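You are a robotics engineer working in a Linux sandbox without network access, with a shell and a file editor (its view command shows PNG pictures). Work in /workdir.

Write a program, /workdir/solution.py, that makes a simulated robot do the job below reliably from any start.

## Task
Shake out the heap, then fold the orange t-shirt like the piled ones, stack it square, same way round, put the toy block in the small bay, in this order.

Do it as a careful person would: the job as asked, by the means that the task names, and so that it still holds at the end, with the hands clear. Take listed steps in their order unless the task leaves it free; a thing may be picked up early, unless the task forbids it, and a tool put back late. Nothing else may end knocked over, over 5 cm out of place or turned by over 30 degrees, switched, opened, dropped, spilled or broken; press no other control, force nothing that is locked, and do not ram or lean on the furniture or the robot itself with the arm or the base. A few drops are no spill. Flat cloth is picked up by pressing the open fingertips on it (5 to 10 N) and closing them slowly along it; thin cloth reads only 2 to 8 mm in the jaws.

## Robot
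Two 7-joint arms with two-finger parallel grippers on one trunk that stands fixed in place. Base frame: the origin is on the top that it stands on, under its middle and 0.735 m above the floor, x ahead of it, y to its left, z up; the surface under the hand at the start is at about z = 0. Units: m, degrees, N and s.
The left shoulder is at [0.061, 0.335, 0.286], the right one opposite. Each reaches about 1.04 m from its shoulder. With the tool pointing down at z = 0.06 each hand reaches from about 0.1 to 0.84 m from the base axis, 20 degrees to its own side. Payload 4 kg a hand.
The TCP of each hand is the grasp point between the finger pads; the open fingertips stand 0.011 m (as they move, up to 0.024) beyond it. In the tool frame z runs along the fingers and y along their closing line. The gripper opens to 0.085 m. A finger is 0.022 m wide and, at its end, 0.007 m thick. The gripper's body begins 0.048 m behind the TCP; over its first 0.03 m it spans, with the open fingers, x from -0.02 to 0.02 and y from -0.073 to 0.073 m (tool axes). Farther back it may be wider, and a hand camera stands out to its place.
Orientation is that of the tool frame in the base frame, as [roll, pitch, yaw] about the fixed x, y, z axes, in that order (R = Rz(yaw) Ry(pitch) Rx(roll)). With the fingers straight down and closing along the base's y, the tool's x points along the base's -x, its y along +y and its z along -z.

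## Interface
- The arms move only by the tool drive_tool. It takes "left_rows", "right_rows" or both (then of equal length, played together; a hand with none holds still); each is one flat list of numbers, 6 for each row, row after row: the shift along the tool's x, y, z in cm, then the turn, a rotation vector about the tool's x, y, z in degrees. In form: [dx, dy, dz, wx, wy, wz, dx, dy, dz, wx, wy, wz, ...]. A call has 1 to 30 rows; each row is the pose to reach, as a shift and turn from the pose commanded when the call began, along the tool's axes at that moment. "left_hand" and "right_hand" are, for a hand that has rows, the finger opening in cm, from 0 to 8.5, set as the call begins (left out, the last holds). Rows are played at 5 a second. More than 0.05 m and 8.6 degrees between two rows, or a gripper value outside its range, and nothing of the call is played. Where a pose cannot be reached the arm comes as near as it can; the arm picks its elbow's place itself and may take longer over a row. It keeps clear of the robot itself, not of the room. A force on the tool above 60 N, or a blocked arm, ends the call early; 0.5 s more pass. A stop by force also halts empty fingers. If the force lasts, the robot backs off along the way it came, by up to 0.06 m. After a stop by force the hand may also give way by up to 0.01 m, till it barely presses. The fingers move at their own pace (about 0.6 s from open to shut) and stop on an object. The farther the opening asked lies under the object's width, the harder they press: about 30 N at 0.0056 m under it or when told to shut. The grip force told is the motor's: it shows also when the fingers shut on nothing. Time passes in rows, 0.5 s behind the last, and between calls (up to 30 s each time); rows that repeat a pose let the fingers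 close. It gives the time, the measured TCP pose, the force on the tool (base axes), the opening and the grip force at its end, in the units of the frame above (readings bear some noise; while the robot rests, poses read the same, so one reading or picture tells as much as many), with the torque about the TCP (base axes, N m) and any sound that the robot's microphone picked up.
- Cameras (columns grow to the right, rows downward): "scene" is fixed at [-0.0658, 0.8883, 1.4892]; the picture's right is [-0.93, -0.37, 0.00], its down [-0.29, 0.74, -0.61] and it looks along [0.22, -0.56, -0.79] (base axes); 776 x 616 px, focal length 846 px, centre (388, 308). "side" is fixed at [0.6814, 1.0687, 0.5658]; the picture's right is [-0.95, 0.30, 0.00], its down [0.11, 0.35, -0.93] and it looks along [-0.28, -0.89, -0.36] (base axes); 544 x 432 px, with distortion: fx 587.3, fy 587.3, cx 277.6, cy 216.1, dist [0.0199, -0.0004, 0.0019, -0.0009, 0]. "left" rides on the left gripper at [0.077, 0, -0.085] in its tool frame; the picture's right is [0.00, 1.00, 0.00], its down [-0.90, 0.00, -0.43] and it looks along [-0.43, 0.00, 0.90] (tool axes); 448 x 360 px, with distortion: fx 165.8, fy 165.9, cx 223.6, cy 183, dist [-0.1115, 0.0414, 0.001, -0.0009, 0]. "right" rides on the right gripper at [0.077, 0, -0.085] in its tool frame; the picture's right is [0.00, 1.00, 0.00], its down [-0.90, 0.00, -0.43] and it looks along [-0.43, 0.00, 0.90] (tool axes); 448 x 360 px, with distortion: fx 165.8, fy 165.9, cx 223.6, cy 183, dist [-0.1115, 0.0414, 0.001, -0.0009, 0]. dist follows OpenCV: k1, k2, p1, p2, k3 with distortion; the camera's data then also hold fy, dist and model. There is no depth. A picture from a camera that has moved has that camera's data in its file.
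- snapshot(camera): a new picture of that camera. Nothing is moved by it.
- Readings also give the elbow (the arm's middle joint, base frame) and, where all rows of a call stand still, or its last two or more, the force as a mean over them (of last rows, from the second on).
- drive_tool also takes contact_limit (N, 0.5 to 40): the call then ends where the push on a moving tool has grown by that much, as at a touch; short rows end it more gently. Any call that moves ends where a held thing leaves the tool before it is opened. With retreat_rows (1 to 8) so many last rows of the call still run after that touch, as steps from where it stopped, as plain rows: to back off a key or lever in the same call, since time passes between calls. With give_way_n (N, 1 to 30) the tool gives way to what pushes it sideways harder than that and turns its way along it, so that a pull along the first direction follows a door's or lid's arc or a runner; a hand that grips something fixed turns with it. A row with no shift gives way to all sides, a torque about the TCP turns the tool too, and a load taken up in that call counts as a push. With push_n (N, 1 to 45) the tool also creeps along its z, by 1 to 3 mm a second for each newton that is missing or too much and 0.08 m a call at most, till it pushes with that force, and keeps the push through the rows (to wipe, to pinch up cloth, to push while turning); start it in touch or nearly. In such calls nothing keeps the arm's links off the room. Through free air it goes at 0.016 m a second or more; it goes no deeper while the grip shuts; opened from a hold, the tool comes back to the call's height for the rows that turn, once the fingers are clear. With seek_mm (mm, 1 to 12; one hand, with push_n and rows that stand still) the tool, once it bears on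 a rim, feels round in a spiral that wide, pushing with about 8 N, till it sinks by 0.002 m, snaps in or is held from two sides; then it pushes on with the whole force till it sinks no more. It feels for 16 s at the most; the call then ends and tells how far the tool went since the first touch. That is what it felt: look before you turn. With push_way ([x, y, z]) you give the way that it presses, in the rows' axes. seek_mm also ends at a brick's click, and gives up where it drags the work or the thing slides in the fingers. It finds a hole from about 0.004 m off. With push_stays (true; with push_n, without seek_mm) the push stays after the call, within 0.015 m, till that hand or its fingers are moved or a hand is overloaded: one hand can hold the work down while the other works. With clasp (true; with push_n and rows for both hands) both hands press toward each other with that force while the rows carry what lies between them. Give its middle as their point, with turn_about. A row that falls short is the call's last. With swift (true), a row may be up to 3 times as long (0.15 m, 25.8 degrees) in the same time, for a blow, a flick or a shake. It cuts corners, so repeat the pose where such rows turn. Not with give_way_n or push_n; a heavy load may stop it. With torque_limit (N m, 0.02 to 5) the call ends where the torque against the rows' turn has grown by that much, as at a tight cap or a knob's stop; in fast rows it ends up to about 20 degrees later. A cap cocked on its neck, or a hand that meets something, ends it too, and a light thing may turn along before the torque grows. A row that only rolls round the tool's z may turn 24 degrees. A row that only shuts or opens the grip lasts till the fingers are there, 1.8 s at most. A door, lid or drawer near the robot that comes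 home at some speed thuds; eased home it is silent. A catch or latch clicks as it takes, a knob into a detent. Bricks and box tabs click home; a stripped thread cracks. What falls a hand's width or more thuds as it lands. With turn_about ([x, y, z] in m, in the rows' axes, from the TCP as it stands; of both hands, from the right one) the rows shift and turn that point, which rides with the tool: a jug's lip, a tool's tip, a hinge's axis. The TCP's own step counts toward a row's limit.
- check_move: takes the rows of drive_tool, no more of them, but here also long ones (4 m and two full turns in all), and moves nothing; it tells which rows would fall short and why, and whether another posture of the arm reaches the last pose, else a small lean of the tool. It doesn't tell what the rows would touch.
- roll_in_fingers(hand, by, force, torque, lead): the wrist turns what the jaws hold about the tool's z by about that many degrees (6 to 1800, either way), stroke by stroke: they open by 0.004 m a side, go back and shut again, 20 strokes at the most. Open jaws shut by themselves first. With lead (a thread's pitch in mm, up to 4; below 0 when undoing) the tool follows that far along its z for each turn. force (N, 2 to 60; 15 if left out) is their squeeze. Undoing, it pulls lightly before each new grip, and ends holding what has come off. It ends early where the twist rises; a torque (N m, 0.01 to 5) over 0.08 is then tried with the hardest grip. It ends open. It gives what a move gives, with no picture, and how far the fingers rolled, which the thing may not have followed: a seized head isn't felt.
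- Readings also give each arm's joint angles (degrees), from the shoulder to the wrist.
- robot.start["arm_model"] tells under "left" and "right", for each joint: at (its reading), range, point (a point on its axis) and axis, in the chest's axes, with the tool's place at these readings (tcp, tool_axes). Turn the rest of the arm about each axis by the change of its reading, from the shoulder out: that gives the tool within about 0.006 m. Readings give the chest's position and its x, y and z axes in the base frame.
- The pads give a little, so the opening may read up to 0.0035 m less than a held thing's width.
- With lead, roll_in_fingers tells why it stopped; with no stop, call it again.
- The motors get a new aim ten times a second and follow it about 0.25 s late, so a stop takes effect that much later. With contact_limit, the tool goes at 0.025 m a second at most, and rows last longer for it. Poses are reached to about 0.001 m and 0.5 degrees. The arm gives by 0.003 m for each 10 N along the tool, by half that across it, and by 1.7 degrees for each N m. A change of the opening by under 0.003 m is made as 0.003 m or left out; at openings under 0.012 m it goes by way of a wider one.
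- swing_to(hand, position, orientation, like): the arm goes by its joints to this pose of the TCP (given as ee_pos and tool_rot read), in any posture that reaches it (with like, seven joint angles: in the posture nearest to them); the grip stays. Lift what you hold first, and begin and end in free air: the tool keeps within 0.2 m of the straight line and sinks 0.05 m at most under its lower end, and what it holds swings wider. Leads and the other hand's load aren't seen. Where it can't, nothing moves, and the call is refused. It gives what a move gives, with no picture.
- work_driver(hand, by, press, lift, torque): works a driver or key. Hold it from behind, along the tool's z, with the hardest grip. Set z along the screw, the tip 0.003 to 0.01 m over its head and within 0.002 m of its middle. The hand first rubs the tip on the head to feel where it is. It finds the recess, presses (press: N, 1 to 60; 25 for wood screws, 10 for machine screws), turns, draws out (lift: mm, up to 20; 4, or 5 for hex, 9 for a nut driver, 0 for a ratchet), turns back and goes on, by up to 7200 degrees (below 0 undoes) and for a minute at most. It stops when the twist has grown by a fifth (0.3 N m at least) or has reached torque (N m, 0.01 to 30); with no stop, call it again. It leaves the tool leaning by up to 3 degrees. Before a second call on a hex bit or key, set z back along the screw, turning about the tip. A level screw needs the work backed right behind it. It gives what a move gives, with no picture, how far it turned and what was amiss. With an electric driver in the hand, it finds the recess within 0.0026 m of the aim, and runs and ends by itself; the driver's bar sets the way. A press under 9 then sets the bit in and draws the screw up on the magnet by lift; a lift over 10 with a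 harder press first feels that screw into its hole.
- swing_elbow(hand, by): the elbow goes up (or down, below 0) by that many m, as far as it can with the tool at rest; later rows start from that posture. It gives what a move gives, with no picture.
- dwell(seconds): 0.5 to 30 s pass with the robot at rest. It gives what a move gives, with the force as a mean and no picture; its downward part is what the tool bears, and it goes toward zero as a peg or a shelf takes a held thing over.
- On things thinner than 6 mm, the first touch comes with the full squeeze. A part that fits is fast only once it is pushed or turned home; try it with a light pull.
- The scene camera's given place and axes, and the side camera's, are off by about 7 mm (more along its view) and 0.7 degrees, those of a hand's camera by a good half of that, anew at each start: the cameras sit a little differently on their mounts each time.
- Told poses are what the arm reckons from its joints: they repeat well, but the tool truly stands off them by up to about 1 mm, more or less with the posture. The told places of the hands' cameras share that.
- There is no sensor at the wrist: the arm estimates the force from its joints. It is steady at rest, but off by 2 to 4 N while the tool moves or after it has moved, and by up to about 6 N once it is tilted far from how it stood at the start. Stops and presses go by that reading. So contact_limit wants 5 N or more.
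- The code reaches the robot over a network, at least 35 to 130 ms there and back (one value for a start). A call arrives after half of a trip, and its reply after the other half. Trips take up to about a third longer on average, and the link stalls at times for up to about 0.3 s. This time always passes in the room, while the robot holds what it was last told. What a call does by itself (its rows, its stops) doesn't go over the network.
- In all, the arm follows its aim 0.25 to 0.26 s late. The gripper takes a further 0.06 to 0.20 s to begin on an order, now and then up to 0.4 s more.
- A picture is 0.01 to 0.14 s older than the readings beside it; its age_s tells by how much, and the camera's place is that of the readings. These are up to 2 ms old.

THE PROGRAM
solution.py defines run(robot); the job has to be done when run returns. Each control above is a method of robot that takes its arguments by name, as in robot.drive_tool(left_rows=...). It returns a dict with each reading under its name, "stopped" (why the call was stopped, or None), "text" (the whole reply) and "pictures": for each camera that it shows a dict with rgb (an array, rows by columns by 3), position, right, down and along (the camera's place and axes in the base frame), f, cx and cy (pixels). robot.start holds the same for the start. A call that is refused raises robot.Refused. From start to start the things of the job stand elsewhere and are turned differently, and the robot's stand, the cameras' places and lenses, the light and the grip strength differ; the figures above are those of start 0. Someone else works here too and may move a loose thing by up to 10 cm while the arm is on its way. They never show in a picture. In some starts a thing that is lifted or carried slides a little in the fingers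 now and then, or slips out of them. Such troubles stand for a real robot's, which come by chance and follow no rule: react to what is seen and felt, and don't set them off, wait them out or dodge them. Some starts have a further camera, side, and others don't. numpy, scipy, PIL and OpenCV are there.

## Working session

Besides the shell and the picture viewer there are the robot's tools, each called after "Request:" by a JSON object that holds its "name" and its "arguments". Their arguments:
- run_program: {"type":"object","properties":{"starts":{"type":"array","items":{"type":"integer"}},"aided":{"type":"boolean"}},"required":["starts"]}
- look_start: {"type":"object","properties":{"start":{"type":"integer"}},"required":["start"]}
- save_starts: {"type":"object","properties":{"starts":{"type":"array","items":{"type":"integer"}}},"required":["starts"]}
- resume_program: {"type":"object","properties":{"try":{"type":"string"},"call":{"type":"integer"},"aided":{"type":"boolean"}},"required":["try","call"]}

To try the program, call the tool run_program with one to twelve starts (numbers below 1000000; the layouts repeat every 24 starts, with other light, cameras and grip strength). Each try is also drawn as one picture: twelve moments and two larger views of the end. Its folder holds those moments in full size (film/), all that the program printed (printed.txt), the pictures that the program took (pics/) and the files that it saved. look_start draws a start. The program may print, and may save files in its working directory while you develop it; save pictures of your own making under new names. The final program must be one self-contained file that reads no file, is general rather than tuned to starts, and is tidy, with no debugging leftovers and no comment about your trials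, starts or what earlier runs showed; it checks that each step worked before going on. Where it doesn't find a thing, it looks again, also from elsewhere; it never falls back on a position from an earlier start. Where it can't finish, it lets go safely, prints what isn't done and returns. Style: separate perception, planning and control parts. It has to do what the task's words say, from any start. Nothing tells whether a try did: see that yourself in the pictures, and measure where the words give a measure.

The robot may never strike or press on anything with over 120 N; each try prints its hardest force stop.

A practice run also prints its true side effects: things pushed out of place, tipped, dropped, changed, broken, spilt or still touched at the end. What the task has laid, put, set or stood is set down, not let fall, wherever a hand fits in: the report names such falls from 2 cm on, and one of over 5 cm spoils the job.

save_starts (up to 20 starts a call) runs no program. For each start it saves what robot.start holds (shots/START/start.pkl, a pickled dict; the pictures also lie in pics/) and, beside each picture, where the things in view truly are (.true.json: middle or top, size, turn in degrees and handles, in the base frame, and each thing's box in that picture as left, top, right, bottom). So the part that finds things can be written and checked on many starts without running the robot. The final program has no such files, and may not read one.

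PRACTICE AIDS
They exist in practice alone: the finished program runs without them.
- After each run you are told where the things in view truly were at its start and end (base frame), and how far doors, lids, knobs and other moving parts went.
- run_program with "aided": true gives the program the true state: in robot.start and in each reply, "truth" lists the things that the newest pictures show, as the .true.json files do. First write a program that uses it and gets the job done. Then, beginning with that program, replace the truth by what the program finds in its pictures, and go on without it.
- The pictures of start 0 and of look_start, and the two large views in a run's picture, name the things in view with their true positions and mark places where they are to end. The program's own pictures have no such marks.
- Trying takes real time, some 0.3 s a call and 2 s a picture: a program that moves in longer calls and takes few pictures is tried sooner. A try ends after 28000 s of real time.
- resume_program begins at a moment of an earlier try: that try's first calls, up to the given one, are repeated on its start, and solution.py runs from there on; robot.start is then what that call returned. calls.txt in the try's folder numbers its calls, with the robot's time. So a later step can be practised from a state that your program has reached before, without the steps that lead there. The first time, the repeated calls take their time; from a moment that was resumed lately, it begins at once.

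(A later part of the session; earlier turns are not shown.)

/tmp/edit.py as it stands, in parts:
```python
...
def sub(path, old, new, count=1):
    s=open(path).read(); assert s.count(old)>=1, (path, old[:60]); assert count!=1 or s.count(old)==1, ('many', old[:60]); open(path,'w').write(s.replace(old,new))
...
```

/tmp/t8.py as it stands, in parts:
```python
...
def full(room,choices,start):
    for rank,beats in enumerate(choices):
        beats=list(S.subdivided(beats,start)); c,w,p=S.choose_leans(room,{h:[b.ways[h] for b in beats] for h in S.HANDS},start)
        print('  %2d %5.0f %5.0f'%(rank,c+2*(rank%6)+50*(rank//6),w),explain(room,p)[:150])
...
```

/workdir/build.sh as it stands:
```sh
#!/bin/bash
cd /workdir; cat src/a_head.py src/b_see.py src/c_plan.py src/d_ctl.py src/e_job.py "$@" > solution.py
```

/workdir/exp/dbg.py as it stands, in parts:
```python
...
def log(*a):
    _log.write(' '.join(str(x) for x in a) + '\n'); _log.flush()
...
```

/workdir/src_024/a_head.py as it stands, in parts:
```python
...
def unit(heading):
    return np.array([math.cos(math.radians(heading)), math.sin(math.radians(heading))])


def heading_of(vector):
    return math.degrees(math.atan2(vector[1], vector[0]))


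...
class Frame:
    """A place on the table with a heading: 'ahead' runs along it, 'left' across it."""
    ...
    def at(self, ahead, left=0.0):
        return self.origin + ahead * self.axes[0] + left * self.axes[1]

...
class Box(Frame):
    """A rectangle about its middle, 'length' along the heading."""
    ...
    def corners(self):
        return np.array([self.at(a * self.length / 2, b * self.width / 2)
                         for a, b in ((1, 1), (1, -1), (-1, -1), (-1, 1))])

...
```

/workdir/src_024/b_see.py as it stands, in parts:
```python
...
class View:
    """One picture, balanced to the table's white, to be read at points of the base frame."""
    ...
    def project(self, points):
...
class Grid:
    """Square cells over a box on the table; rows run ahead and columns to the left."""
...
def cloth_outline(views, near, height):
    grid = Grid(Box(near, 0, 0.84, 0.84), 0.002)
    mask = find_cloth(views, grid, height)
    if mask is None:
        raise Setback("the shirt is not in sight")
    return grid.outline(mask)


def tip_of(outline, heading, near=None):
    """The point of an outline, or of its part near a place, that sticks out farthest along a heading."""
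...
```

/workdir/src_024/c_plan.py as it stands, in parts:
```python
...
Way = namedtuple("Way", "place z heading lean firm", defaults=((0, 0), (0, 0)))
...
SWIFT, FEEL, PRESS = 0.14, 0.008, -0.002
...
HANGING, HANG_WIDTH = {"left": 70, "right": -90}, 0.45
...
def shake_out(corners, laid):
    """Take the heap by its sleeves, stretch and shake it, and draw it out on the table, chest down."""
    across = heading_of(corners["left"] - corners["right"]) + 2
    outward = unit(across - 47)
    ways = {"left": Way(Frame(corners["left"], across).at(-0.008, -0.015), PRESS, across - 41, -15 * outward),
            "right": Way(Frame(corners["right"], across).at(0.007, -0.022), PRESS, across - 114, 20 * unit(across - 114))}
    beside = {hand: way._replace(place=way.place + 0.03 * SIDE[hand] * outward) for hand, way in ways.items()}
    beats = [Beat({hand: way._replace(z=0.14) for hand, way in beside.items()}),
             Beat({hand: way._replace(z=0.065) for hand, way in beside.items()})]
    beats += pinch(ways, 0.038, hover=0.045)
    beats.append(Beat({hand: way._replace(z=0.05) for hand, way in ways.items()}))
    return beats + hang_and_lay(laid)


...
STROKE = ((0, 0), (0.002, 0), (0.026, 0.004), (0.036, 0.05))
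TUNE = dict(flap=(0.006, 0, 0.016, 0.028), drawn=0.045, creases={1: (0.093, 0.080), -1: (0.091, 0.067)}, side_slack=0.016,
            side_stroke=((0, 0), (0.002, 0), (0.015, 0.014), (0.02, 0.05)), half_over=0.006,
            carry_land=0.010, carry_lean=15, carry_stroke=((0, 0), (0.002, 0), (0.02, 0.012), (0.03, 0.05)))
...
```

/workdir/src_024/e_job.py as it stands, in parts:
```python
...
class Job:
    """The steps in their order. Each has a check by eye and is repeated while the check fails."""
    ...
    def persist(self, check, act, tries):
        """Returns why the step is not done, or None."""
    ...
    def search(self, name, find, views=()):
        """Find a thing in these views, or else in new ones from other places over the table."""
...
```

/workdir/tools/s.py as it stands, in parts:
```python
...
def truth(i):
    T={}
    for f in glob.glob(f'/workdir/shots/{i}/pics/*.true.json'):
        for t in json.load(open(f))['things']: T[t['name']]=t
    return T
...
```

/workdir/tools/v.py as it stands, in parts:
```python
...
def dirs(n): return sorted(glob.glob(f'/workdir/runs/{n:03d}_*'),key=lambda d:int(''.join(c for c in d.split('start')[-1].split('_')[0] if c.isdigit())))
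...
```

View /workdir/out/a.png

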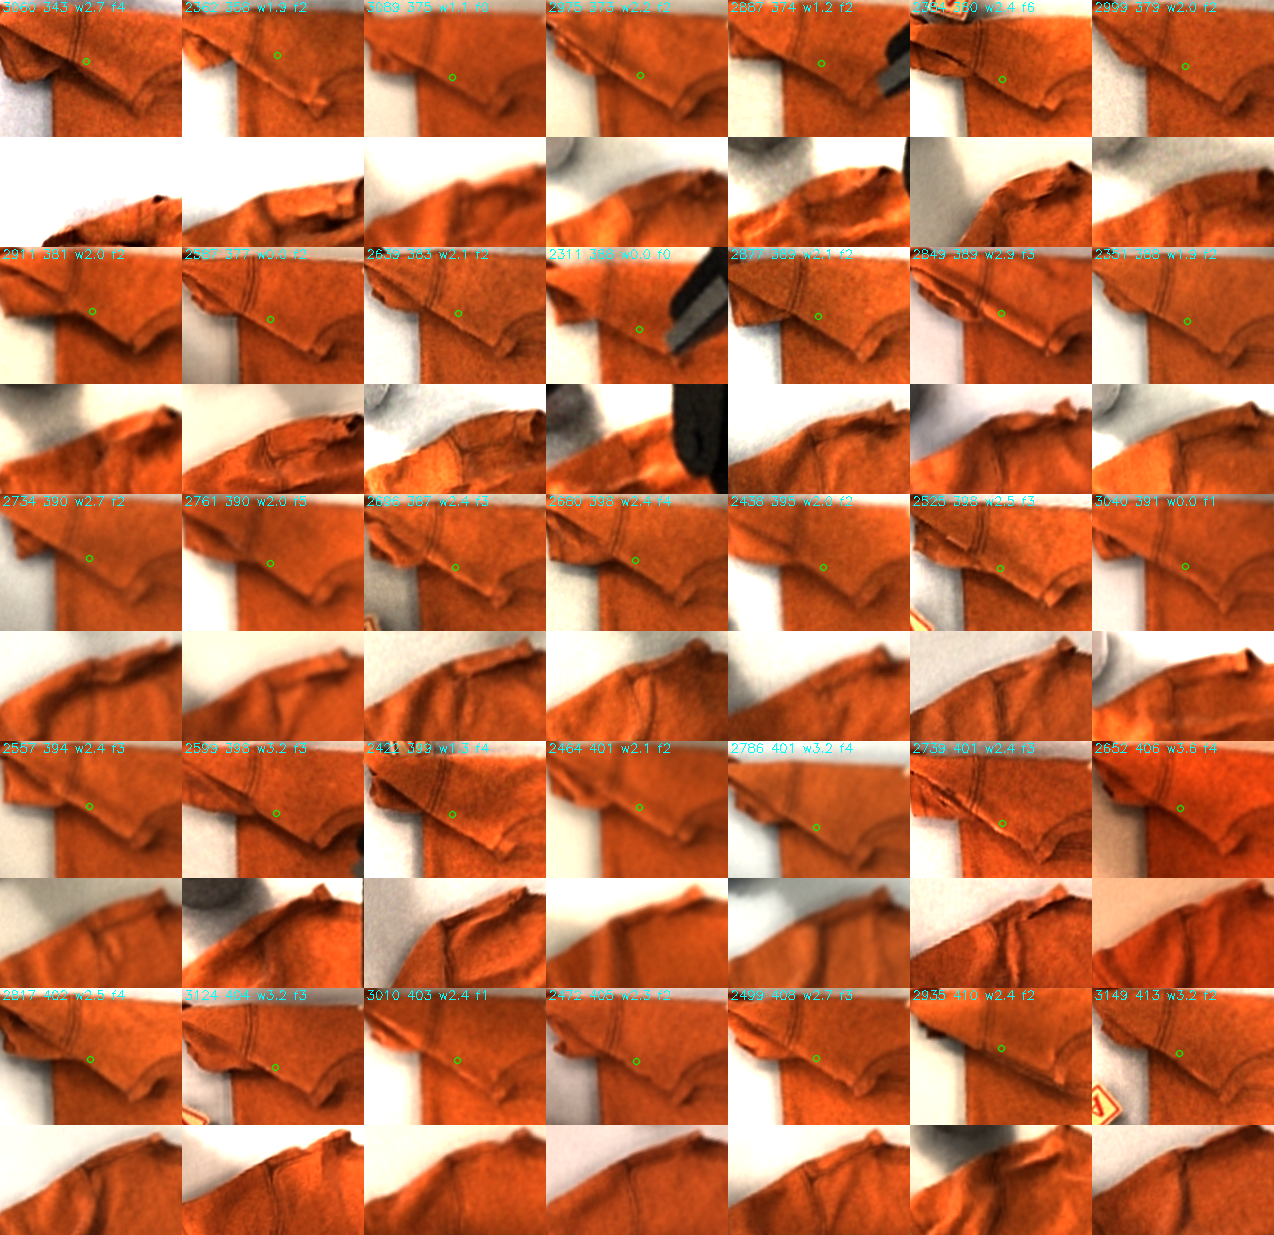

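```bash
cd /workdir; head -60 exp/e2.py; echo ......; head -70 exp/e3.py; echo .....; sed -n 1,60p exp/e4.py; ls runs/003* runs/004*/ | head -60
```

```text
def run(robot):
    A = Arms(robot)
    variant = 0 if robot.start['left_ee_pos'][1] > 0.1 else 1
    sh = A.truth('orange t-shirt'); c = np.array(sh['centre']); c[2] = 0
    n = np.array(sh['neck']) - c; a = math.degrees(math.atan2(n[1], n[0]))
    def H(x, y, z): return c + Rz(a) @ V(x, y, z)
    def show(tag):
        t = A.truth('orange t-shirt'); print(tag, t and (t['own_corners'], t['neck'], t['lies_open'], t['top_z']))
    pr = (0.090, -0.068); pl = (-0.070, 0.072)
    GL = Rx(-15) @ down(276 + a); GR = Rz(12) @ Ry(-25) @ down(-180)
    A.move({'left': [(V(0.45, 0.25, 0.25), down(130)), (V(0.45, 0.2, 0.2), down(200)), (H(pl[0], pl[1] + 0.03, 0.09), GL)],
            'right': [(V(0.45, -0.25, 0.25), down(-100)), (V(0.5, -0.2, 0.2), GR), (H(pr[0], pr[1] - 0.03, 0.09), GR)]}, grip={'left': 4.0, 'right': 4.5})
    A.snap('left', 'right')
    A.move({'left': [(H(*pl, 0.07), None), (H(*pl, 0.04), None)], 'right': [(H(*pr, 0.07), None), (H(*pr, 0.04), None)]}, step=0.03)
    if variant == 0:
        A.move({'left': (H(*pl, 0.0245), None), 'right': (H(*pr, 0.0245), None)}, step=0.01)
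        A.snap('left', 'right')
        A.grip({'left': 0, 'right': 0}, n=2)
    else:
        A.grip({'left': 4.0, 'right': 4.5}, n=6, push_n=6)
        A.snap('left', 'right')
        A.grip({'left': 0, 'right': 0}, n=4, push_n=6)
    A.snap('left', 'right', 'side')
    RL, RR = Ry(-30) @ down(270), Ry(-30) @ down(-270)
    A.move({'left': [(H(*pl, 0.07), None), (V(0.45, 0.15, 0.2), None), (V(0.45, 0.2, 0.56), RL)], 'right': [(H(*pr, 0.07), None), (V(0.54, -0.15, 0.2), None), (V(0.45, -0.2, 0.56), RR)]})
    A.snap('side', 'scene'); show('lifted')
    w = 0.2
    f0 = A.last['left_contact_force'][1] - A.last['right_contact_force'][1]
    for k in range(8):
        w += 0.015
        A.move({'left': (V(0.45, w, 0.56), RL), 'right': (V(0.45, -w, 0.56), RR)})
        f = A.last['left_contact_force'][1] - A.last['right_contact_force'][1]
        print('w', w, f - f0)
        if abs(f - f0) > 7: break
    A.snap('side', 'scene', 'left', 'right'); show('spread')
    w -= 0.008
    def both(x, z, R=None): return (V(x, w, z), RL), (V(x, -w, z), RR)
    seq = [(0.45, 0.56), (0.52, 0.60), (0.40, 0.52), (0.52, 0.60), (0.40, 0.52), (0.50, 0.60), (0.42, 0.56), (0.42, 0.56), (0.42, 0.56)]
    A.play({'left': [both(*s)[0] for s in seq], 'right': [both(*s)[1] for s in seq]}, swift=True)
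    A.snap('side', 'scene'); show('shaken')
    seq = [(0.30, 0.52, -30), (0.28, 0.40, -20), (0.60, 0.07, -20), (0.63, 0.035, -20)]
    A.move({'left': [(V(x, w, z), Ry(t) @ down(270)) for x, z, t in seq], 'right': [(V(x, -w, z), Ry(t) @ down(-270)) for x, z, t in seq]})
    A.snap('side'); show('laid')
    A.move({'left': [(V(0.63, w, 0.035), None)] * 3 + [(V(0.60, w, 0.12), None), (V(0.5, 0.2, 0.38), Ry(-25) @ down(180))], 'right': [(V(0.63, -w, 0.035), None)] * 3 + [(V(0.60, -w, 0.12), None), (V(0.5, -0.2, 0.38), Ry(-25) @ down(180))]}, grip={'left': 8.5, 'right': 8.5})
    A.snap('side', 'scene', 'left', 'right'); show('end')
......
def stage1(A, fast):
    sh = A.truth('orange t-shirt'); c = np.array(sh['centre']); c[2] = 0
    n = np.array(sh['neck']) - c; a = math.degrees(math.atan2(n[1], n[0]))
    def H(x, y, z): return c + Rz(a) @ V(x, y, z)
    pr = (0.088, -0.072); pl = (-0.072, 0.072)
    GL = Rx(-15) @ down(276 + a); GR = Rz(12) @ Ry(-25) @ down(-180)
    A.move({'left': [(V(0.45, 0.25, 0.25), down(130)), (V(0.45, 0.2, 0.2), down(200)), (H(pl[0], pl[1] + 0.03, 0.09), GL)],
            'right': [(V(0.45, -0.25, 0.25), down(-100)), (V(0.5, -0.2, 0.2), GR), (H(pr[0], pr[1] - 0.03, 0.09), GR)]}, grip={'left': 4.0, 'right': 4.0})
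    A.move({'left': [(H(*pl, z), None) for z in (0.07, 0.045, 0.033, 0.0245)], 'right': [(H(*pr, z), None) for z in (0.07, 0.045, 0.033, 0.0245)]}, step=0.03)
    shut(A, fast)
    RL, RR = Ry(-20) @ down(270), Ry(-20) @ down(-270)
    w = 0.225
    A.move({'left': [(H(*pl, 0.07), None), (V(0.45, 0.15, 0.2), None), (V(0.42, w, 0.42), RL)], 'right': [(H(*pr, 0.07), None), (V(0.54, -0.15, 0.2), None), (V(0.42, -w, 0.42), RR)]}, grip={'left': 0, 'right': 0})
    seq = [(0.48, 0.48), (0.38, 0.40), (0.48, 0.48), (0.38, 0.42), (0.30, 0.38), (0.28, 0.34), (0.28,0.34)]
    A.play({'left': [(V(x, w, z), RL) for x, z in seq], 'right': [(V(x, -w, z), RR) for x, z in seq]}, swift=True)
    seq = [(0.56, 0.06), (0.59, 0.035)]
    A.move({'left': [(V(x, w, z), RL) for x, z in seq], 'right': [(V(x, -w, z), RR) for x, z in seq]})
    A.move({'left': [(V(0.59, w, 0.036+0.002*k), None) for k in range(3)] + [(V(0.59, w+0.02, 0.12), None), (V(0.5, 0.2, 0.36), Ry(-25) @ down(200))], 'right': [(V(0.59, -w, 0.036+0.002*k), None) for k in range(3)] + [(V(0.59, -w-0.02, 0.12), None), (V(0.5, -0.2, 0.36), Ry(-25) @ down(160))]}, grip={'left': 6, 'right': 6})
    A.snap('left', 'right', tag='s1')

def shut(A, fast, hands=('left', 'right')):
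    if fast:
        A.play({h: [(A.cmd[h][0] + V(0, 0, 0.0004 * (k + 1)), A.cmd[h][1]) for k in range(4)] for h in hands}, {h: 0 for h in hands})
    else:
        A.grip({h: 0 for h in hands}, n=1)

def run(robot):
    A = Arms(robot)
    print(os.getcwd())
    m = re.search(r'start(\d+)', os.getcwd())
    k = int(m.group(1)) // 24 % 12 if m else np.random.randint(12)
    pinch, fling, fast = k % 3, k // 3 % 2, k // 6
    print('variant', pinch, fling, fast)
    def show(tag):
        t = A.truth('orange t-shirt'); print(tag, t and (t['own_corners'], t['neck'], t['lies_open'], t['top_z']))
    stage1(A, fast); show('s1')
    t = A.truth('orange t-shirt')
    a, b = sorted([np.array(p) for p in t['own_corners'][:2]], key=lambda p: -p[1]); a[2] = b[2] = 0
    v = (a - b) / np.linalg.norm(a - b); u = V(v[1], -v[0], 0); ang = math.degrees(math.atan2(u[1], u[0]))
    iu, iv, yaw = [(0.008, 0.016, 270), (0.016, 0.008, 180), (0.014, 0.014, 225)][pinch]
    if pinch == 2: yaw = 315
    pa, pb = a + iu * u - iv * v, b + iu * u + iv * v
    Z = lambda z: V(0, 0, z)
    GL, GR = down(yaw + ang), down(-yaw + ang)
    A.move({'left': [(pa + Z(0.15), down(250)), (pa + Z(0.07), GL)] + [(pa + Z(z), GL) for z in (0.04, 0.03, 0.0215)], 'right': [(pb + Z(0.15), down(-250)), (pb + Z(0.07), GR)] + [(pb + Z(z), GR) for z in (0.04, 0.03, 0.0215)]}, grip={'left': 4.5, 'right': 4.5})
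    A.snap('left', tag='p0')
    shut(A, fast)
    A.snap('left', tag='p1')
    w = 0.155 - iv + 0.004; yc = -0.05
    def pair(seq): return {'left': [(V(x, yc + w, z), Ry(-t) @ down(yaw)) for x, z, t in seq], 'right': [(V(x, yc - w, z), Ry(-t) @ down(-yaw)) for x, z, t in seq]}
    A.move(pair([(0.36, 0.1, 0), (0.42, 0.3, 10), (0.42, 0.52, 30)]), grip={'left': 0, 'right': 0})
    A.play(pair([(0.48, 0.58, 30), (0.38, 0.50, 30), (0.48, 0.58, 30), (0.38, 0.52, 30), (0.36, 0.52, 30), (0.36, 0.52, 30)]), swift=True)
    A.snap('side', 'scene', tag='h2'); show('hang')
    if fling:
        A.play(pair([(0.48, 0.52, 30), (0.52, 0.52, 30), (0.40, 0.52, 30), (0.28, 0.48, 30), (0.30, 0.37, 30), (0.38, 0.26, 25), (0.48, 0.16, 20), (0.56, 0.08, 20), (0.62, 0.05, 20), (0.65, 0.035, 20)]), swift=True)
    else:
        A.move(pair([(0.25, 0.48, 30), (0.58, 0.08, 20), (0.65, 0.035, 20)]))
    A.snap('left', tag='p2')
    g = pair([(0.652, 0.036, 20), (0.654, 0.038, 20), (0.656, 0.04, 20), (0.665, 0.08, 20), (0.6, 0.15, 25)])
    g['left'].append((V(0.52, 0.15, 0.38), Ry(-25) @ down(180))); g['right'].append((V(0.52, -0.25, 0.38), Ry(-25) @ down(180)))
    A.move(g, grip={'left': 5, 'right': 5})
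    A.grip({'left': 8.5, 'right': 8.5}, n=1)
    A.snap('left', 'right', 'scene', tag='s2'); show('s2')
.....
def run(robot):
    A = Arms(robot); k = variant()
    mode, ht = [('rake', 0.0035), ('rake', 0.0055), ('rake', 0.008), ('pinch', 0.003), ('pinch', 0.006), ('pinch', 0.009)][k % 6]
    fold = k // 6
    print('variant', mode, ht, fold)
    th = 18; C = V(0.49, 0.02, 0); u, v = U(th), U(th + 90)
    heap_up(A, th, C)
    look(A, 's1')
    t = A.truth('orange t-shirt'); nk = np.array(t['neck']); nk[2] = 0
    sl = np.array(t['own_corners'][2:]).mean(0); sl[2] = 0
    L = (nk - sl) @ u
    RL, RR = tool(180 + th, 15, th), tool(180 + th, 15, th)
    if mode == 'rake':
        seq = [(0.04, 0.06), (0.04, ht + 0.01), (0.04, ht)] + [(s, ht) for s in np.linspace(0.04, -2 * L - 0.05, 9)[1:]] + [(-2 * L - 0.05, 0.04)]
        g = {}
        for h, sg in (('left', 1), ('right', -1)):
            g[h] = []
            for s, z in seq:
                p = nk + s * u + sg * 0.075 * v; R = auto(h, p + Z(0.03), 180 + th)
                g[h].append((p + Z(z + tipz(R, 0.02)), R))
        A.move(g, grip={'left': 2, 'right': 2}, step=0.04)
    else:
        RL, RR = tool(270 + th, 10, th - 90), tool(90 + th, 10, th + 90)
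        e = ext(0.035) + ht
        def pair(seq): return {h: [(nk + s * u + sg * 0.085 * v + Z(z), auto(h, nk + s * u + sg * 0.085 * v + Z(z), 180 + 90 * sg + th)) for s, z in seq] for h, sg in (('left', 1), ('right', -1))}
        A.move(pair([(-0.01, 0.1), (-0.01, e + 0.01), (-0.01, e)]), grip={'left': 3.5, 'right': 3.5})
        A.grip({'left': 0, 'right': 0}, n=1)
        A.snap('left', tag='p0')
        A.move(pair([(-0.04, 0.08), (-L, 0.10), (-2 * L + 0.01, 0.06), (-2 * L - 0.01, 0.03)]))
        A.move(pair([(-2 * L - 0.011, 0.029), (-2 * L - 0.012, 0.028), (-2 * L - 0.06, 0.028)]), grip={'left': 2, 'right': 2}, step=0.03)
    look(A, 's2')
    t = A.truth('orange t-shirt'); oc = np.array(t['own_corners']); oc[:, 2] = 0
    hem = sorted(oc[:2], key=lambda p: -p @ v); tips = sorted(oc[2:], key=lambda p: -p @ v)
    hm = (hem[0] + hem[1]) / 2; tm = (tips[0] + tips[1]) / 2
    u = (hm - tm) / np.linalg.norm(hm - tm); th = math.degrees(math.atan2(u[1], u[0])); v = U(th + 90)
    for side in (0, 1):
        n = v if side == 0 else -v
        nang = th + 90 if side == 0 else th - 90
        ph, pt = hem[side] - 0.018 * u - 0.004 * n, tips[side] + 0.012 * u - 0.002 * n
        rh, rt = (ph - hm) @ n - 0.088, (pt - hm) @ n - 0.088
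        lean = 20
        e = ext(0.035) * math.cos(math.radians(lean)) + 0.011 * math.sin(math.radians(lean)) - 0.0008
        RH, RT = tool(180 + th, lean, th), tool(180 + th, 0, th)
        et = ext(0.035) - 0.0008
        A.move({'left': [(ph + Z(z), RH) for z in (0.09, 0.04, e + 0.006, e)], 'right': [(pt + Z(z), RT) for z in (0.09, 0.04, et + 0.006, et)]}, grip={'left': 3.5, 'right': 3.5})
        A.snap('left', 'right', tag=f'g{side}')
        A.grip({'left': 0, 'right': 0}, n=1)
        def arc(p, r, R):
            out = []
            for a in np.linspace(0, 180, 9)[1:]:
                tilt = (30 if fold else 0) * max(0, a - 60) / 120
                Rr = Rot.from_rotvec(-U(nang + 90) * math.radians(tilt)).as_matrix() @ R
                tip = p - r * n + (r - 0.014) * math.cos(math.radians(a)) * n + 0.014 * n * (1 - a / 180) + Z(0.65 * r * math.sin(math.radians(a)) + 0.009 * a / 180)
                out.append((tip - Rr[:, 2] * 0.024 + Z(0.003), Rr))
            return out
        A.move({'left': arc(ph, rh, RH), 'right': arc(pt, rt, RT)})
        A.snap('left', 'right', tag=f'r{side}')
        A.move({h: [(A.cmd[h][0] - d * n, None) for d in (0.001, 0.002, 0.025, 0.05)] for h in A.cmd}, grip={'left': 1.6, 'right': 1.6})
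        if side == 1: look(A, 's3')
        else: A.move({h: (A.cmd[h][0] + Z(0.06), None) for h in A.cmd})
runs/003_start0:
calls.txt
film
film.png
pics
printed.txt
solution.py

runs/004_start17/:
calls.txt
film
film.png
pics
printed.txt
solution.py

runs/004_start20/:
calls.txt
film
film.png
pics
printed.txt
solution.py
```

```bash
cd /workdir; ls runs/003_start0/pics runs/004_start17/pics runs/005*/pics pics 2>/dev/null | head -70; cat > /tmp/sleeve.py <<'EOF'
import sys; sys.path.insert(0,'/workdir')
from tools.s import *
import re,ast
S=mod(); acc={h:[] for h in S.HANDS}; res=0.0003
for d in dirs(22)+dirs(23)+dirs(24):
    n=int(d.split('start')[-1]); txt=open(d+'/log.txt').read(); T=truth(n%24)['orange t-shirt']
    c=re.search(r'cal \[(.*?)\] \[(.*?)\]',txt)
    if not c or n%24==7: continue
    cal=dict(zip(S.HANDS,[np.array(x.split(),float)/1000 for x in c.groups()]))
    r,l=np.array(T['own_corners'][2:])[:,:2]; hd=S.heading_of(l-r)-90
    for h,q,s in (('left',l,1),('right',r,-1)):
        v=S.View(pk(f'{d}/s1_{h}.pkl'),0.02,cal[h])
        try: tip=S.tip_of(S.cloth_outline([v],(l+r)/2,0.003),hd+90 if s>0 else hd+90+153,q+s*0.02*S.unit(hd+90))
        except Exception: continue
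        g=S.Grid(S.Box(S.Frame(tip,hd).at(0.01,-s*0.04),hd,0.15,0.12),res); X=np.dstack([g.points,np.full(g.points.shape[:2],0.003)])
        acc[h].append(cv2.remap(v.image,*v.project(X),cv2.INTER_CUBIC)[::-1,::-1,::-1])
o=np.hstack([np.mean(acc[h],0) for h in S.HANDS]); g=o[...,2]; o=o+2.5*(o-cv2.GaussianBlur(o,(0,0),10))
cv2.imwrite('out/a.png',np.clip(o*260,0,255).astype(np.uint8))
EOF
python /tmp/sleeve.py
```

```text
pics:

runs/003_start0/pics:
000_left.json
000_left.png
000_right.json
000_right.png
000_scene.json
000_scene.png
000_side.json
000_side.png
002_left.json
002_left.png
003_right.json
003_right.png
007_left.json
007_left.png
008_side.json
008_side.png
010_left.json
010_left.png
011_side.json
011_side.png
012_scene.json
012_scene.png

runs/004_start17/pics:
000_left.json
000_left.png
000_right.json
000_right.png
000_scene.json
000_scene.png
000_side.json
000_side.png
004_left.json
004_left.png
005_right.json
005_right.png
008_left.json
008_left.png
009_right.json
009_right.png
012_left.json
012_left.png
013_right.json
013_right.png
014_side.json
014_side.png
016_side.json
016_side.png
017_scene.json
017_scene.png

runs/005_start17/pics:
000_left.json
000_left.png
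000_right.json
000_right.png
000_scene.json
000_scene.png
000_side.json
000_side.png
004_left.json
004_left.png
005_right.json
005_right.png
009_left.json
009_left.png
010_right.json
```

View /workdir/out/a.png

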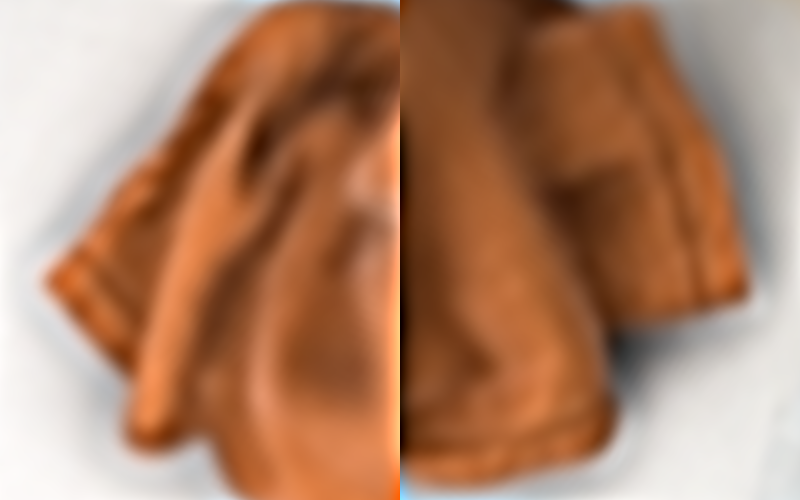

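```bash
cd /workdir; python - <<'EOF'
exec(open('/tmp/edit.py').read())
p='src/c_plan.py'
sub(p,'''    ways = {"left": Way(Frame(corners["left"], across).at(-0.008, -0.015), PRESS, across - 41, -15 * outward),
            "right": Way(Frame(corners["right"], across).at(0.007, -0.022), PRESS, across - 114, 20 * unit(across - 114))}
''','''    ways = {hand: Way(Frame(corners[hand], across).at(ahead, left), PRESS, across + turn, lean * unit(across + turn))
            for hand, (ahead, left, turn, lean) in TUNE["heap"].items()}
''')
sub(p,'TUNE = dict(','TUNE = dict(heap={"left": (-0.008, -0.015, -41, -15), "right": (0.007, -0.022, -114, 20)},\n            ')
EOF
cat > exp/vary25.py <<'EOF'

L0, L1, L2 = (-0.008, -0.015, -41, -15), (-0.012, -0.002, 0, -15), (-0.011, -0.012, -41, 15)
R0, R1, R2 = (0.007, -0.022, -114, 20), (0.017, -0.044, -114, 20), (0.02, -0.044, -145, 12)
HEAPS = [(L1, R0, 60), (L0, R0, 30), (L2, R0, 70), (L0, R1, 70), (L1, R1, 60), (L1, R2, 90)]
def VARY(k):
    a, b, HANGING['left'] = HEAPS[k % 6]; TUNE['heap'] = dict(left=a, right=b)
def _run(robot):
    job = Job(robot)
    if job.persist(job.is_surveyed, job.survey, 3): return
    job.persist(job.is_spread, job.spread, 2)
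EOF
./build.sh exp/dbg.py exp/vary25.py; cat tools/mock2.py | head -70
```

```text
"""Kinematic stand-in with crude pictures: catches logic errors before a real try."""
from tools.s import *
from scipy.spatial.transform import Rotation as Rot
import runpy
HN=('left','right')
def fr(o,h):
    h=np.radians(h); A=np.array([[np.cos(h),np.sin(h)],[-np.sin(h),np.cos(h)]]); return lambda P: np.array(o[:2])+np.array(P,float)@A
def rect(l,w,c=0): return [(c+l/2,w/2),(c+l/2,-w/2),(c-l/2,-w/2),(c-l/2,w/2)]
def sym(P): return P+[(a,-b) for a,b in P[::-1]]
class Refused(Exception): pass
class Mock:
    Refused=Refused
    def __init__(s,i):
        s.start=start(i); s.T=truth(i); s.start['truth']=list(s.T.values()); s.t=0; s.stage=0; s.held=False; s.i=i
        s.pose={h:(np.array(s.start[h+'_ee_pos']),Rot.from_euler('xyz',s.start[h+'_tool_rot'],degrees=True).as_matrix()) for h in HN}; s.w=dict.fromkeys(HN,0.085)
        S=mod(); s.wall=S.find_back_wall([S.View(p,0.085 if n in HN else None) for n,p in s.start['pictures'].items()])
        sh=s.T['orange t-shirt']; n=np.array(sh['neck'])-sh['centre']
        s.cloth=fr(sh['centre'],np.degrees(np.arctan2(n[1],n[0])))([(.086,-.096),(.129,-.019),(.08,.05),(0,.08),(-.092,.08),(-.09,0),(-.06,-.07)]); s.cz=0.005
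        s.block=np.array(s.T['toy block']['centre'][:2]); s.byaw=s.T['toy block']['yaw']; s.rows=0
    def reply(s):
        r=dict(s.start); r['time_s']=round(s.t,1); r['text']=''; r['stopped']=None
        for h in HN:
            sh=np.array([.061,.335*(1 if h=='left' else -1),.286]); r[h+'_elbow']=sh+(0,0,.4); r[h+'_joint angles']=[0,30,0,80,0,80,0]
        for h in HN: r[h+'_ee_pos']=s.pose[h][0].round(4); r[h+'_tool_rot']=Rot.from_matrix(s.pose[h][1]).as_euler('xyz',degrees=True); r[h+'_grip_width']=s.w[h]
        return r
    def snapshot(s,camera):
        p=dict(s.start['pictures'][camera])
        if camera in HN:
            t,R=s.pose[camera]; p.update(position=t+R@[.077,0,-.085],right=R@[0,1,0],down=R@[-.9027,0,-.4302],along=R@[-.4302,0,.9027])
            v,u=np.indices((360,448)); K=np.array([[p['f'],0,p['cx']],[0,p['fy'],p['cy']],[0,0,1]])
            xy=cv2.undistortPoints(np.c_[u.ravel(),v.ravel()].astype(float)[:,None],K,np.array(p['dist']))[:,0]
            d=p['along']+xy[:,:1]*p['right']+xy[:,1:]*p['down']; im=np.full((360*448,3),170,np.uint8)
            te=s.T['folded teal t-shirt']; P=fr(te['centre'],te['yaw']+90)
            polys=[(P(rect(.36,.25,-.031)),.018,(120,105,80)),(P(rect(.205,.172)),.04,(45,80,77)),(P(rect(.01,.07,.06)),.047,(38,68,66)),*[(fr(s.block,s.byaw)(rect(.04,.04)),z,(160,112,85)) for z in (.004,.022,.04)],(s.cloth,s.cz,(140,80,43))]+[(q,.005,(105,60,32)) for q in getattr(s,'lines',[])]
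            for k,c in enumerate([(110,45,42),(150,130,60),(50,85,64),(50,72,98)]): polys.append((fr(s.wall.origin,s.wall.heading)(np.array(rect(.05,.06))+(0,.1*k-.15)),.03,c))
            for poly,z,c in polys:
                k=(z-p['position'][2])/np.minimum(d[:,2],-1e-3); X=p['position'][:2]+k[:,None]*d[:,:2]
                m=np.zeros((1200,2000),np.uint8); cv2.fillPoly(m,[np.rint((poly[:,::-1]+(1,.2))*1000).astype(np.int32)],1)
                I=np.rint((X+(.2,1))*1000).astype(int); ok=(I>=0).all(1)&(I<(1200,2000)).all(1); ok[ok]=m[I[ok,0],I[ok,1]]>0; im[ok]=c
            p['rgb']=im.reshape(360,448,3)
        r=s.reply(); r['pictures']={camera:p}; return r
    def tips(s): return [s.pose[h][0]+.024*s.pose[h][1][:,2] for h in HN]
    def release(s):
        a,b=s.tips(); d=a-b; h=np.degrees(np.arctan2(d[1],d[0]))-90; s.stage+=1
        if s.stage==1:
            s.F=fr(fr((a+b)/2,h)([(.287,-.028)])[0],h-4); s.cloth=s.F(sym([(0,.157),(-.21,.157),(-.25,.235),(-.285,.23)])); s.lines=[s.F([(-.18,k*.07),(-.177,k*.07),(-.212,k*.15),(-.215,k*.15)]) for k in (1,-1)]
        if s.stage==2: F0=s.F; s.F=lambda P: F0(np.array(P,float)-(.04,0)); s.lines=[]; s.cloth=s.F(sym([(0,.157),(-.27,.157),(-.28,.21),(-.33,.24),(-.38,.16),(-.426,.055)]))
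        if s.stage==3: s.cloth=s.F([(0,.09),(-.41,.09),(-.426,.05),(-.426,-.055),(-.38,-.16),(-.33,-.24),(-.28,-.21),(-.27,-.157),(0,-.157)])
        if s.stage==4: s.cloth=s.F(sym([(0,.09),(-.405,.09),(-.426,.055)])); s.cz=.008
        if s.stage==5: s.cloth=s.F(sym([(0.015,.055),(0,.09),(-.2,.09)])); s.cz=.015
        if s.stage==6: s.cloth=fr((a+b)/2,h)(rect(.21,.18,.09)); s.cz=.06
    def drive_tool(s,left_rows=None,right_rows=None,swift=False,left_hand=None,right_hand=None,**kw):
        rows={h:np.array(r).reshape(-1,6) for h,r in (('left',left_rows),('right',right_rows)) if r is not None}
        g=dict(left=left_hand,right=right_hand)
        if s.held=='cloth' and sum(bool(g[h]) for h in HN)==1 and not getattr(s,'half',0): s.half=1
        elif s.held and any(g[h] for h in HN):
            s.half=0
            if s.held=='cloth': s.release()
            else: s.block=s.tips()[HN.index(s.held)][:2]
            s.held=False
        for h in HN:
            if g[h] is not None: s.w[h]=max(g[h]/100,0.003)
        for h,t in zip(HN,s.tips()):
            if g[h] is not None and np.linalg.norm(t[:2]-s.block)<0.02 and t[2]<.04 and g[h]<4: s.held=h; s.w[h]=0.039
        if left_hand==0 and right_hand==0: s.held='cloth'
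        for h,r in rows.items():
            assert 1<=len(r)<=30; s.rows+=len(r)/2
            r=np.r_[np.zeros((1,6)),r]; k=3 if swift else 1
            assert np.linalg.norm(np.diff(r[:,:3],axis=0),axis=1).max()<5*k,'step'
            q=Rot.from_rotvec(r[:,3:],degrees=True); assert np.degrees((q[:-1].inv()*q[1:]).magnitude()).max()<8.6*k,'turn'
```

```bash
cd /workdir; tail -22 tools/mock2.py; nproc
```

```text
        for h,r in rows.items():
            assert 1<=len(r)<=30; s.rows+=len(r)/2
            r=np.r_[np.zeros((1,6)),r]; k=3 if swift else 1
            assert np.linalg.norm(np.diff(r[:,:3],axis=0),axis=1).max()<5*k,'step'
            q=Rot.from_rotvec(r[:,3:],degrees=True); assert np.degrees((q[:-1].inv()*q[1:]).magnitude()).max()<8.6*k,'turn'
            p,R=s.pose[h]; s.pose[h]=(p+R@r[-1,:3]/100,R@q[-1].as_matrix())
        s.t+=0.3+0.2*len(r); return s.reply()
    def check_move(s,**k): return dict(text='every row is in reach')
    def dwell(s,seconds): s.t+=seconds; return s.reply()
    def swing_elbow(s,**k): return s.reply()
    def swing_to(s,**k): return s.reply()
def go(k,path='/workdir/solution.py'):
    d=f'/tmp/mock_start{k}'; os.makedirs(d,exist_ok=True); os.chdir(d)
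    m=Mock(k%24); runpy.run_path(path)['run'](m); os.chdir('/workdir'); return m
if __name__=='__main__':
    for k in map(int,sys.argv[1:]):
        t=time.time()
        try: m=go(k); err='t=%.0f'%m.t
        except Exception as e:
            import traceback; err=traceback.format_exc()[-500:]
        L=open(f'/tmp/mock_start{k}/log.txt').read().split('\n')
        print(k,[l[l.index('laid'):l.index('pile err')] for l in L if l.startswith('= survey')],' '.join(l.split()[0]+':'+l.split()[-1] for l in L if ' strain' in l and int(l.split()[-1])<int(l.split()[-3])),[l[:90] for l in L if l.startswith(('SETB','CRASH'))],err,'%.0fs'%(time.time()-t),flush=True)
2
```

```bash
cd /workdir; A="3173 3197 3221 3245 3269 3293"; B="3328 3352 3376 3400 3424 3448"; (python -m tools.mock2 $A > /tmp/m1.txt 2>&1 &); python -m tools.mock2 $B > /tmp/m2.txt 2>&1; sleep 5; cat /tmp/m1.txt /tmp/m2.txt | cut -c1-220; for k in $A $B; do echo $k $((k%24)) $((k/24%12)); grep -A1 "^heap strain" /tmp/mock_start$k/log.txt | grep "?" | cut -c1-250; done
```

```text
3173 ['laid [0.59  0.243] 36.0 pile true [ 0.421 -0.347] -20.0 ']  [] t=46 13s
3197 ['laid [0.59  0.243] 36.0 pile true [ 0.421 -0.347] -20.0 ']  [] t=48 12s
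3221 ['laid [0.59  0.243] 36.0 pile true [ 0.421 -0.347] -20.0 ']  [] t=47 12s
3245 ['laid [0.59  0.243] 36.0 pile true [ 0.421 -0.347] -20.0 ']  [] t=47 13s
3269 ['laid [0.59  0.243] 36.0 pile true [ 0.421 -0.347] -20.0 ']  [] t=46 12s
3293 ['laid [0.59  0.243] 36.0 pile true [ 0.421 -0.347] -20.0 ']  [] t=45 12s
3328 ['laid [0.581 0.416] 48.0 pile true [ 0.384 -0.187] 19.0 ']  [] t=47 13s
3352 ['laid [0.581 0.416] 48.0 pile true [ 0.384 -0.187] 19.0 ']  [] t=48 12s
3376 ['laid [0.581 0.416] 48.0 pile true [ 0.384 -0.187] 19.0 ']  [] t=47 12s
3400 ['laid [0.581 0.416] 48.0 pile true [ 0.384 -0.187] 19.0 ']  [] t=47 12s
3424 ['laid [0.581 0.416] 48.0 pile true [ 0.384 -0.187] 19.0 ']  [] t=47 12s
3448 ['laid [0.581 0.416] 48.0 pile true [ 0.384 -0.187] 19.0 ']  [] t=47 11s
3173 5 0
3197 5 1
3221 5 2
3245 5 3
3269 5 4
3293 5 5
3328 16 6
3352 16 7
3376 16 8
3400 16 9
3424 16 10
3448 16 11
     ? 6:r.far 0.019 | 7:r.far 0.020 | 8*:r.far 0.020
```

```bash
cd /workdir; ls; wc -l src/*.py; cat exp/vary25.py
```

```text
build.sh
exp
out
pics
runs
shots
solution.py
src
src_009
src_010
src_014
src_017
src_018
src_019
src_022
src_023
src_024
start0
tools
   70 src/a_head.py
  391 src/b_see.py
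  477 src/c_plan.py
  190 src/d_ctl.py
  245 src/e_job.py
 1373 total

L0, L1, L2 = (-0.008, -0.015, -41, -15), (-0.012, -0.002, 0, -15), (-0.011, -0.012, -41, 15)
R0, R1, R2 = (0.007, -0.022, -114, 20), (0.017, -0.044, -114, 20), (0.02, -0.044, -145, 12)
HEAPS = [(L1, R0, 60), (L0, R0, 30), (L2, R0, 70), (L0, R1, 70), (L1, R1, 60), (L1, R2, 90)]
def VARY(k):
    a, b, HANGING['left'] = HEAPS[k % 6]; TUNE['heap'] = dict(left=a, right=b)
def _run(robot):
    job = Job(robot)
    if job.persist(job.is_surveyed, job.survey, 3): return
    job.persist(job.is_spread, job.spread, 2)
```

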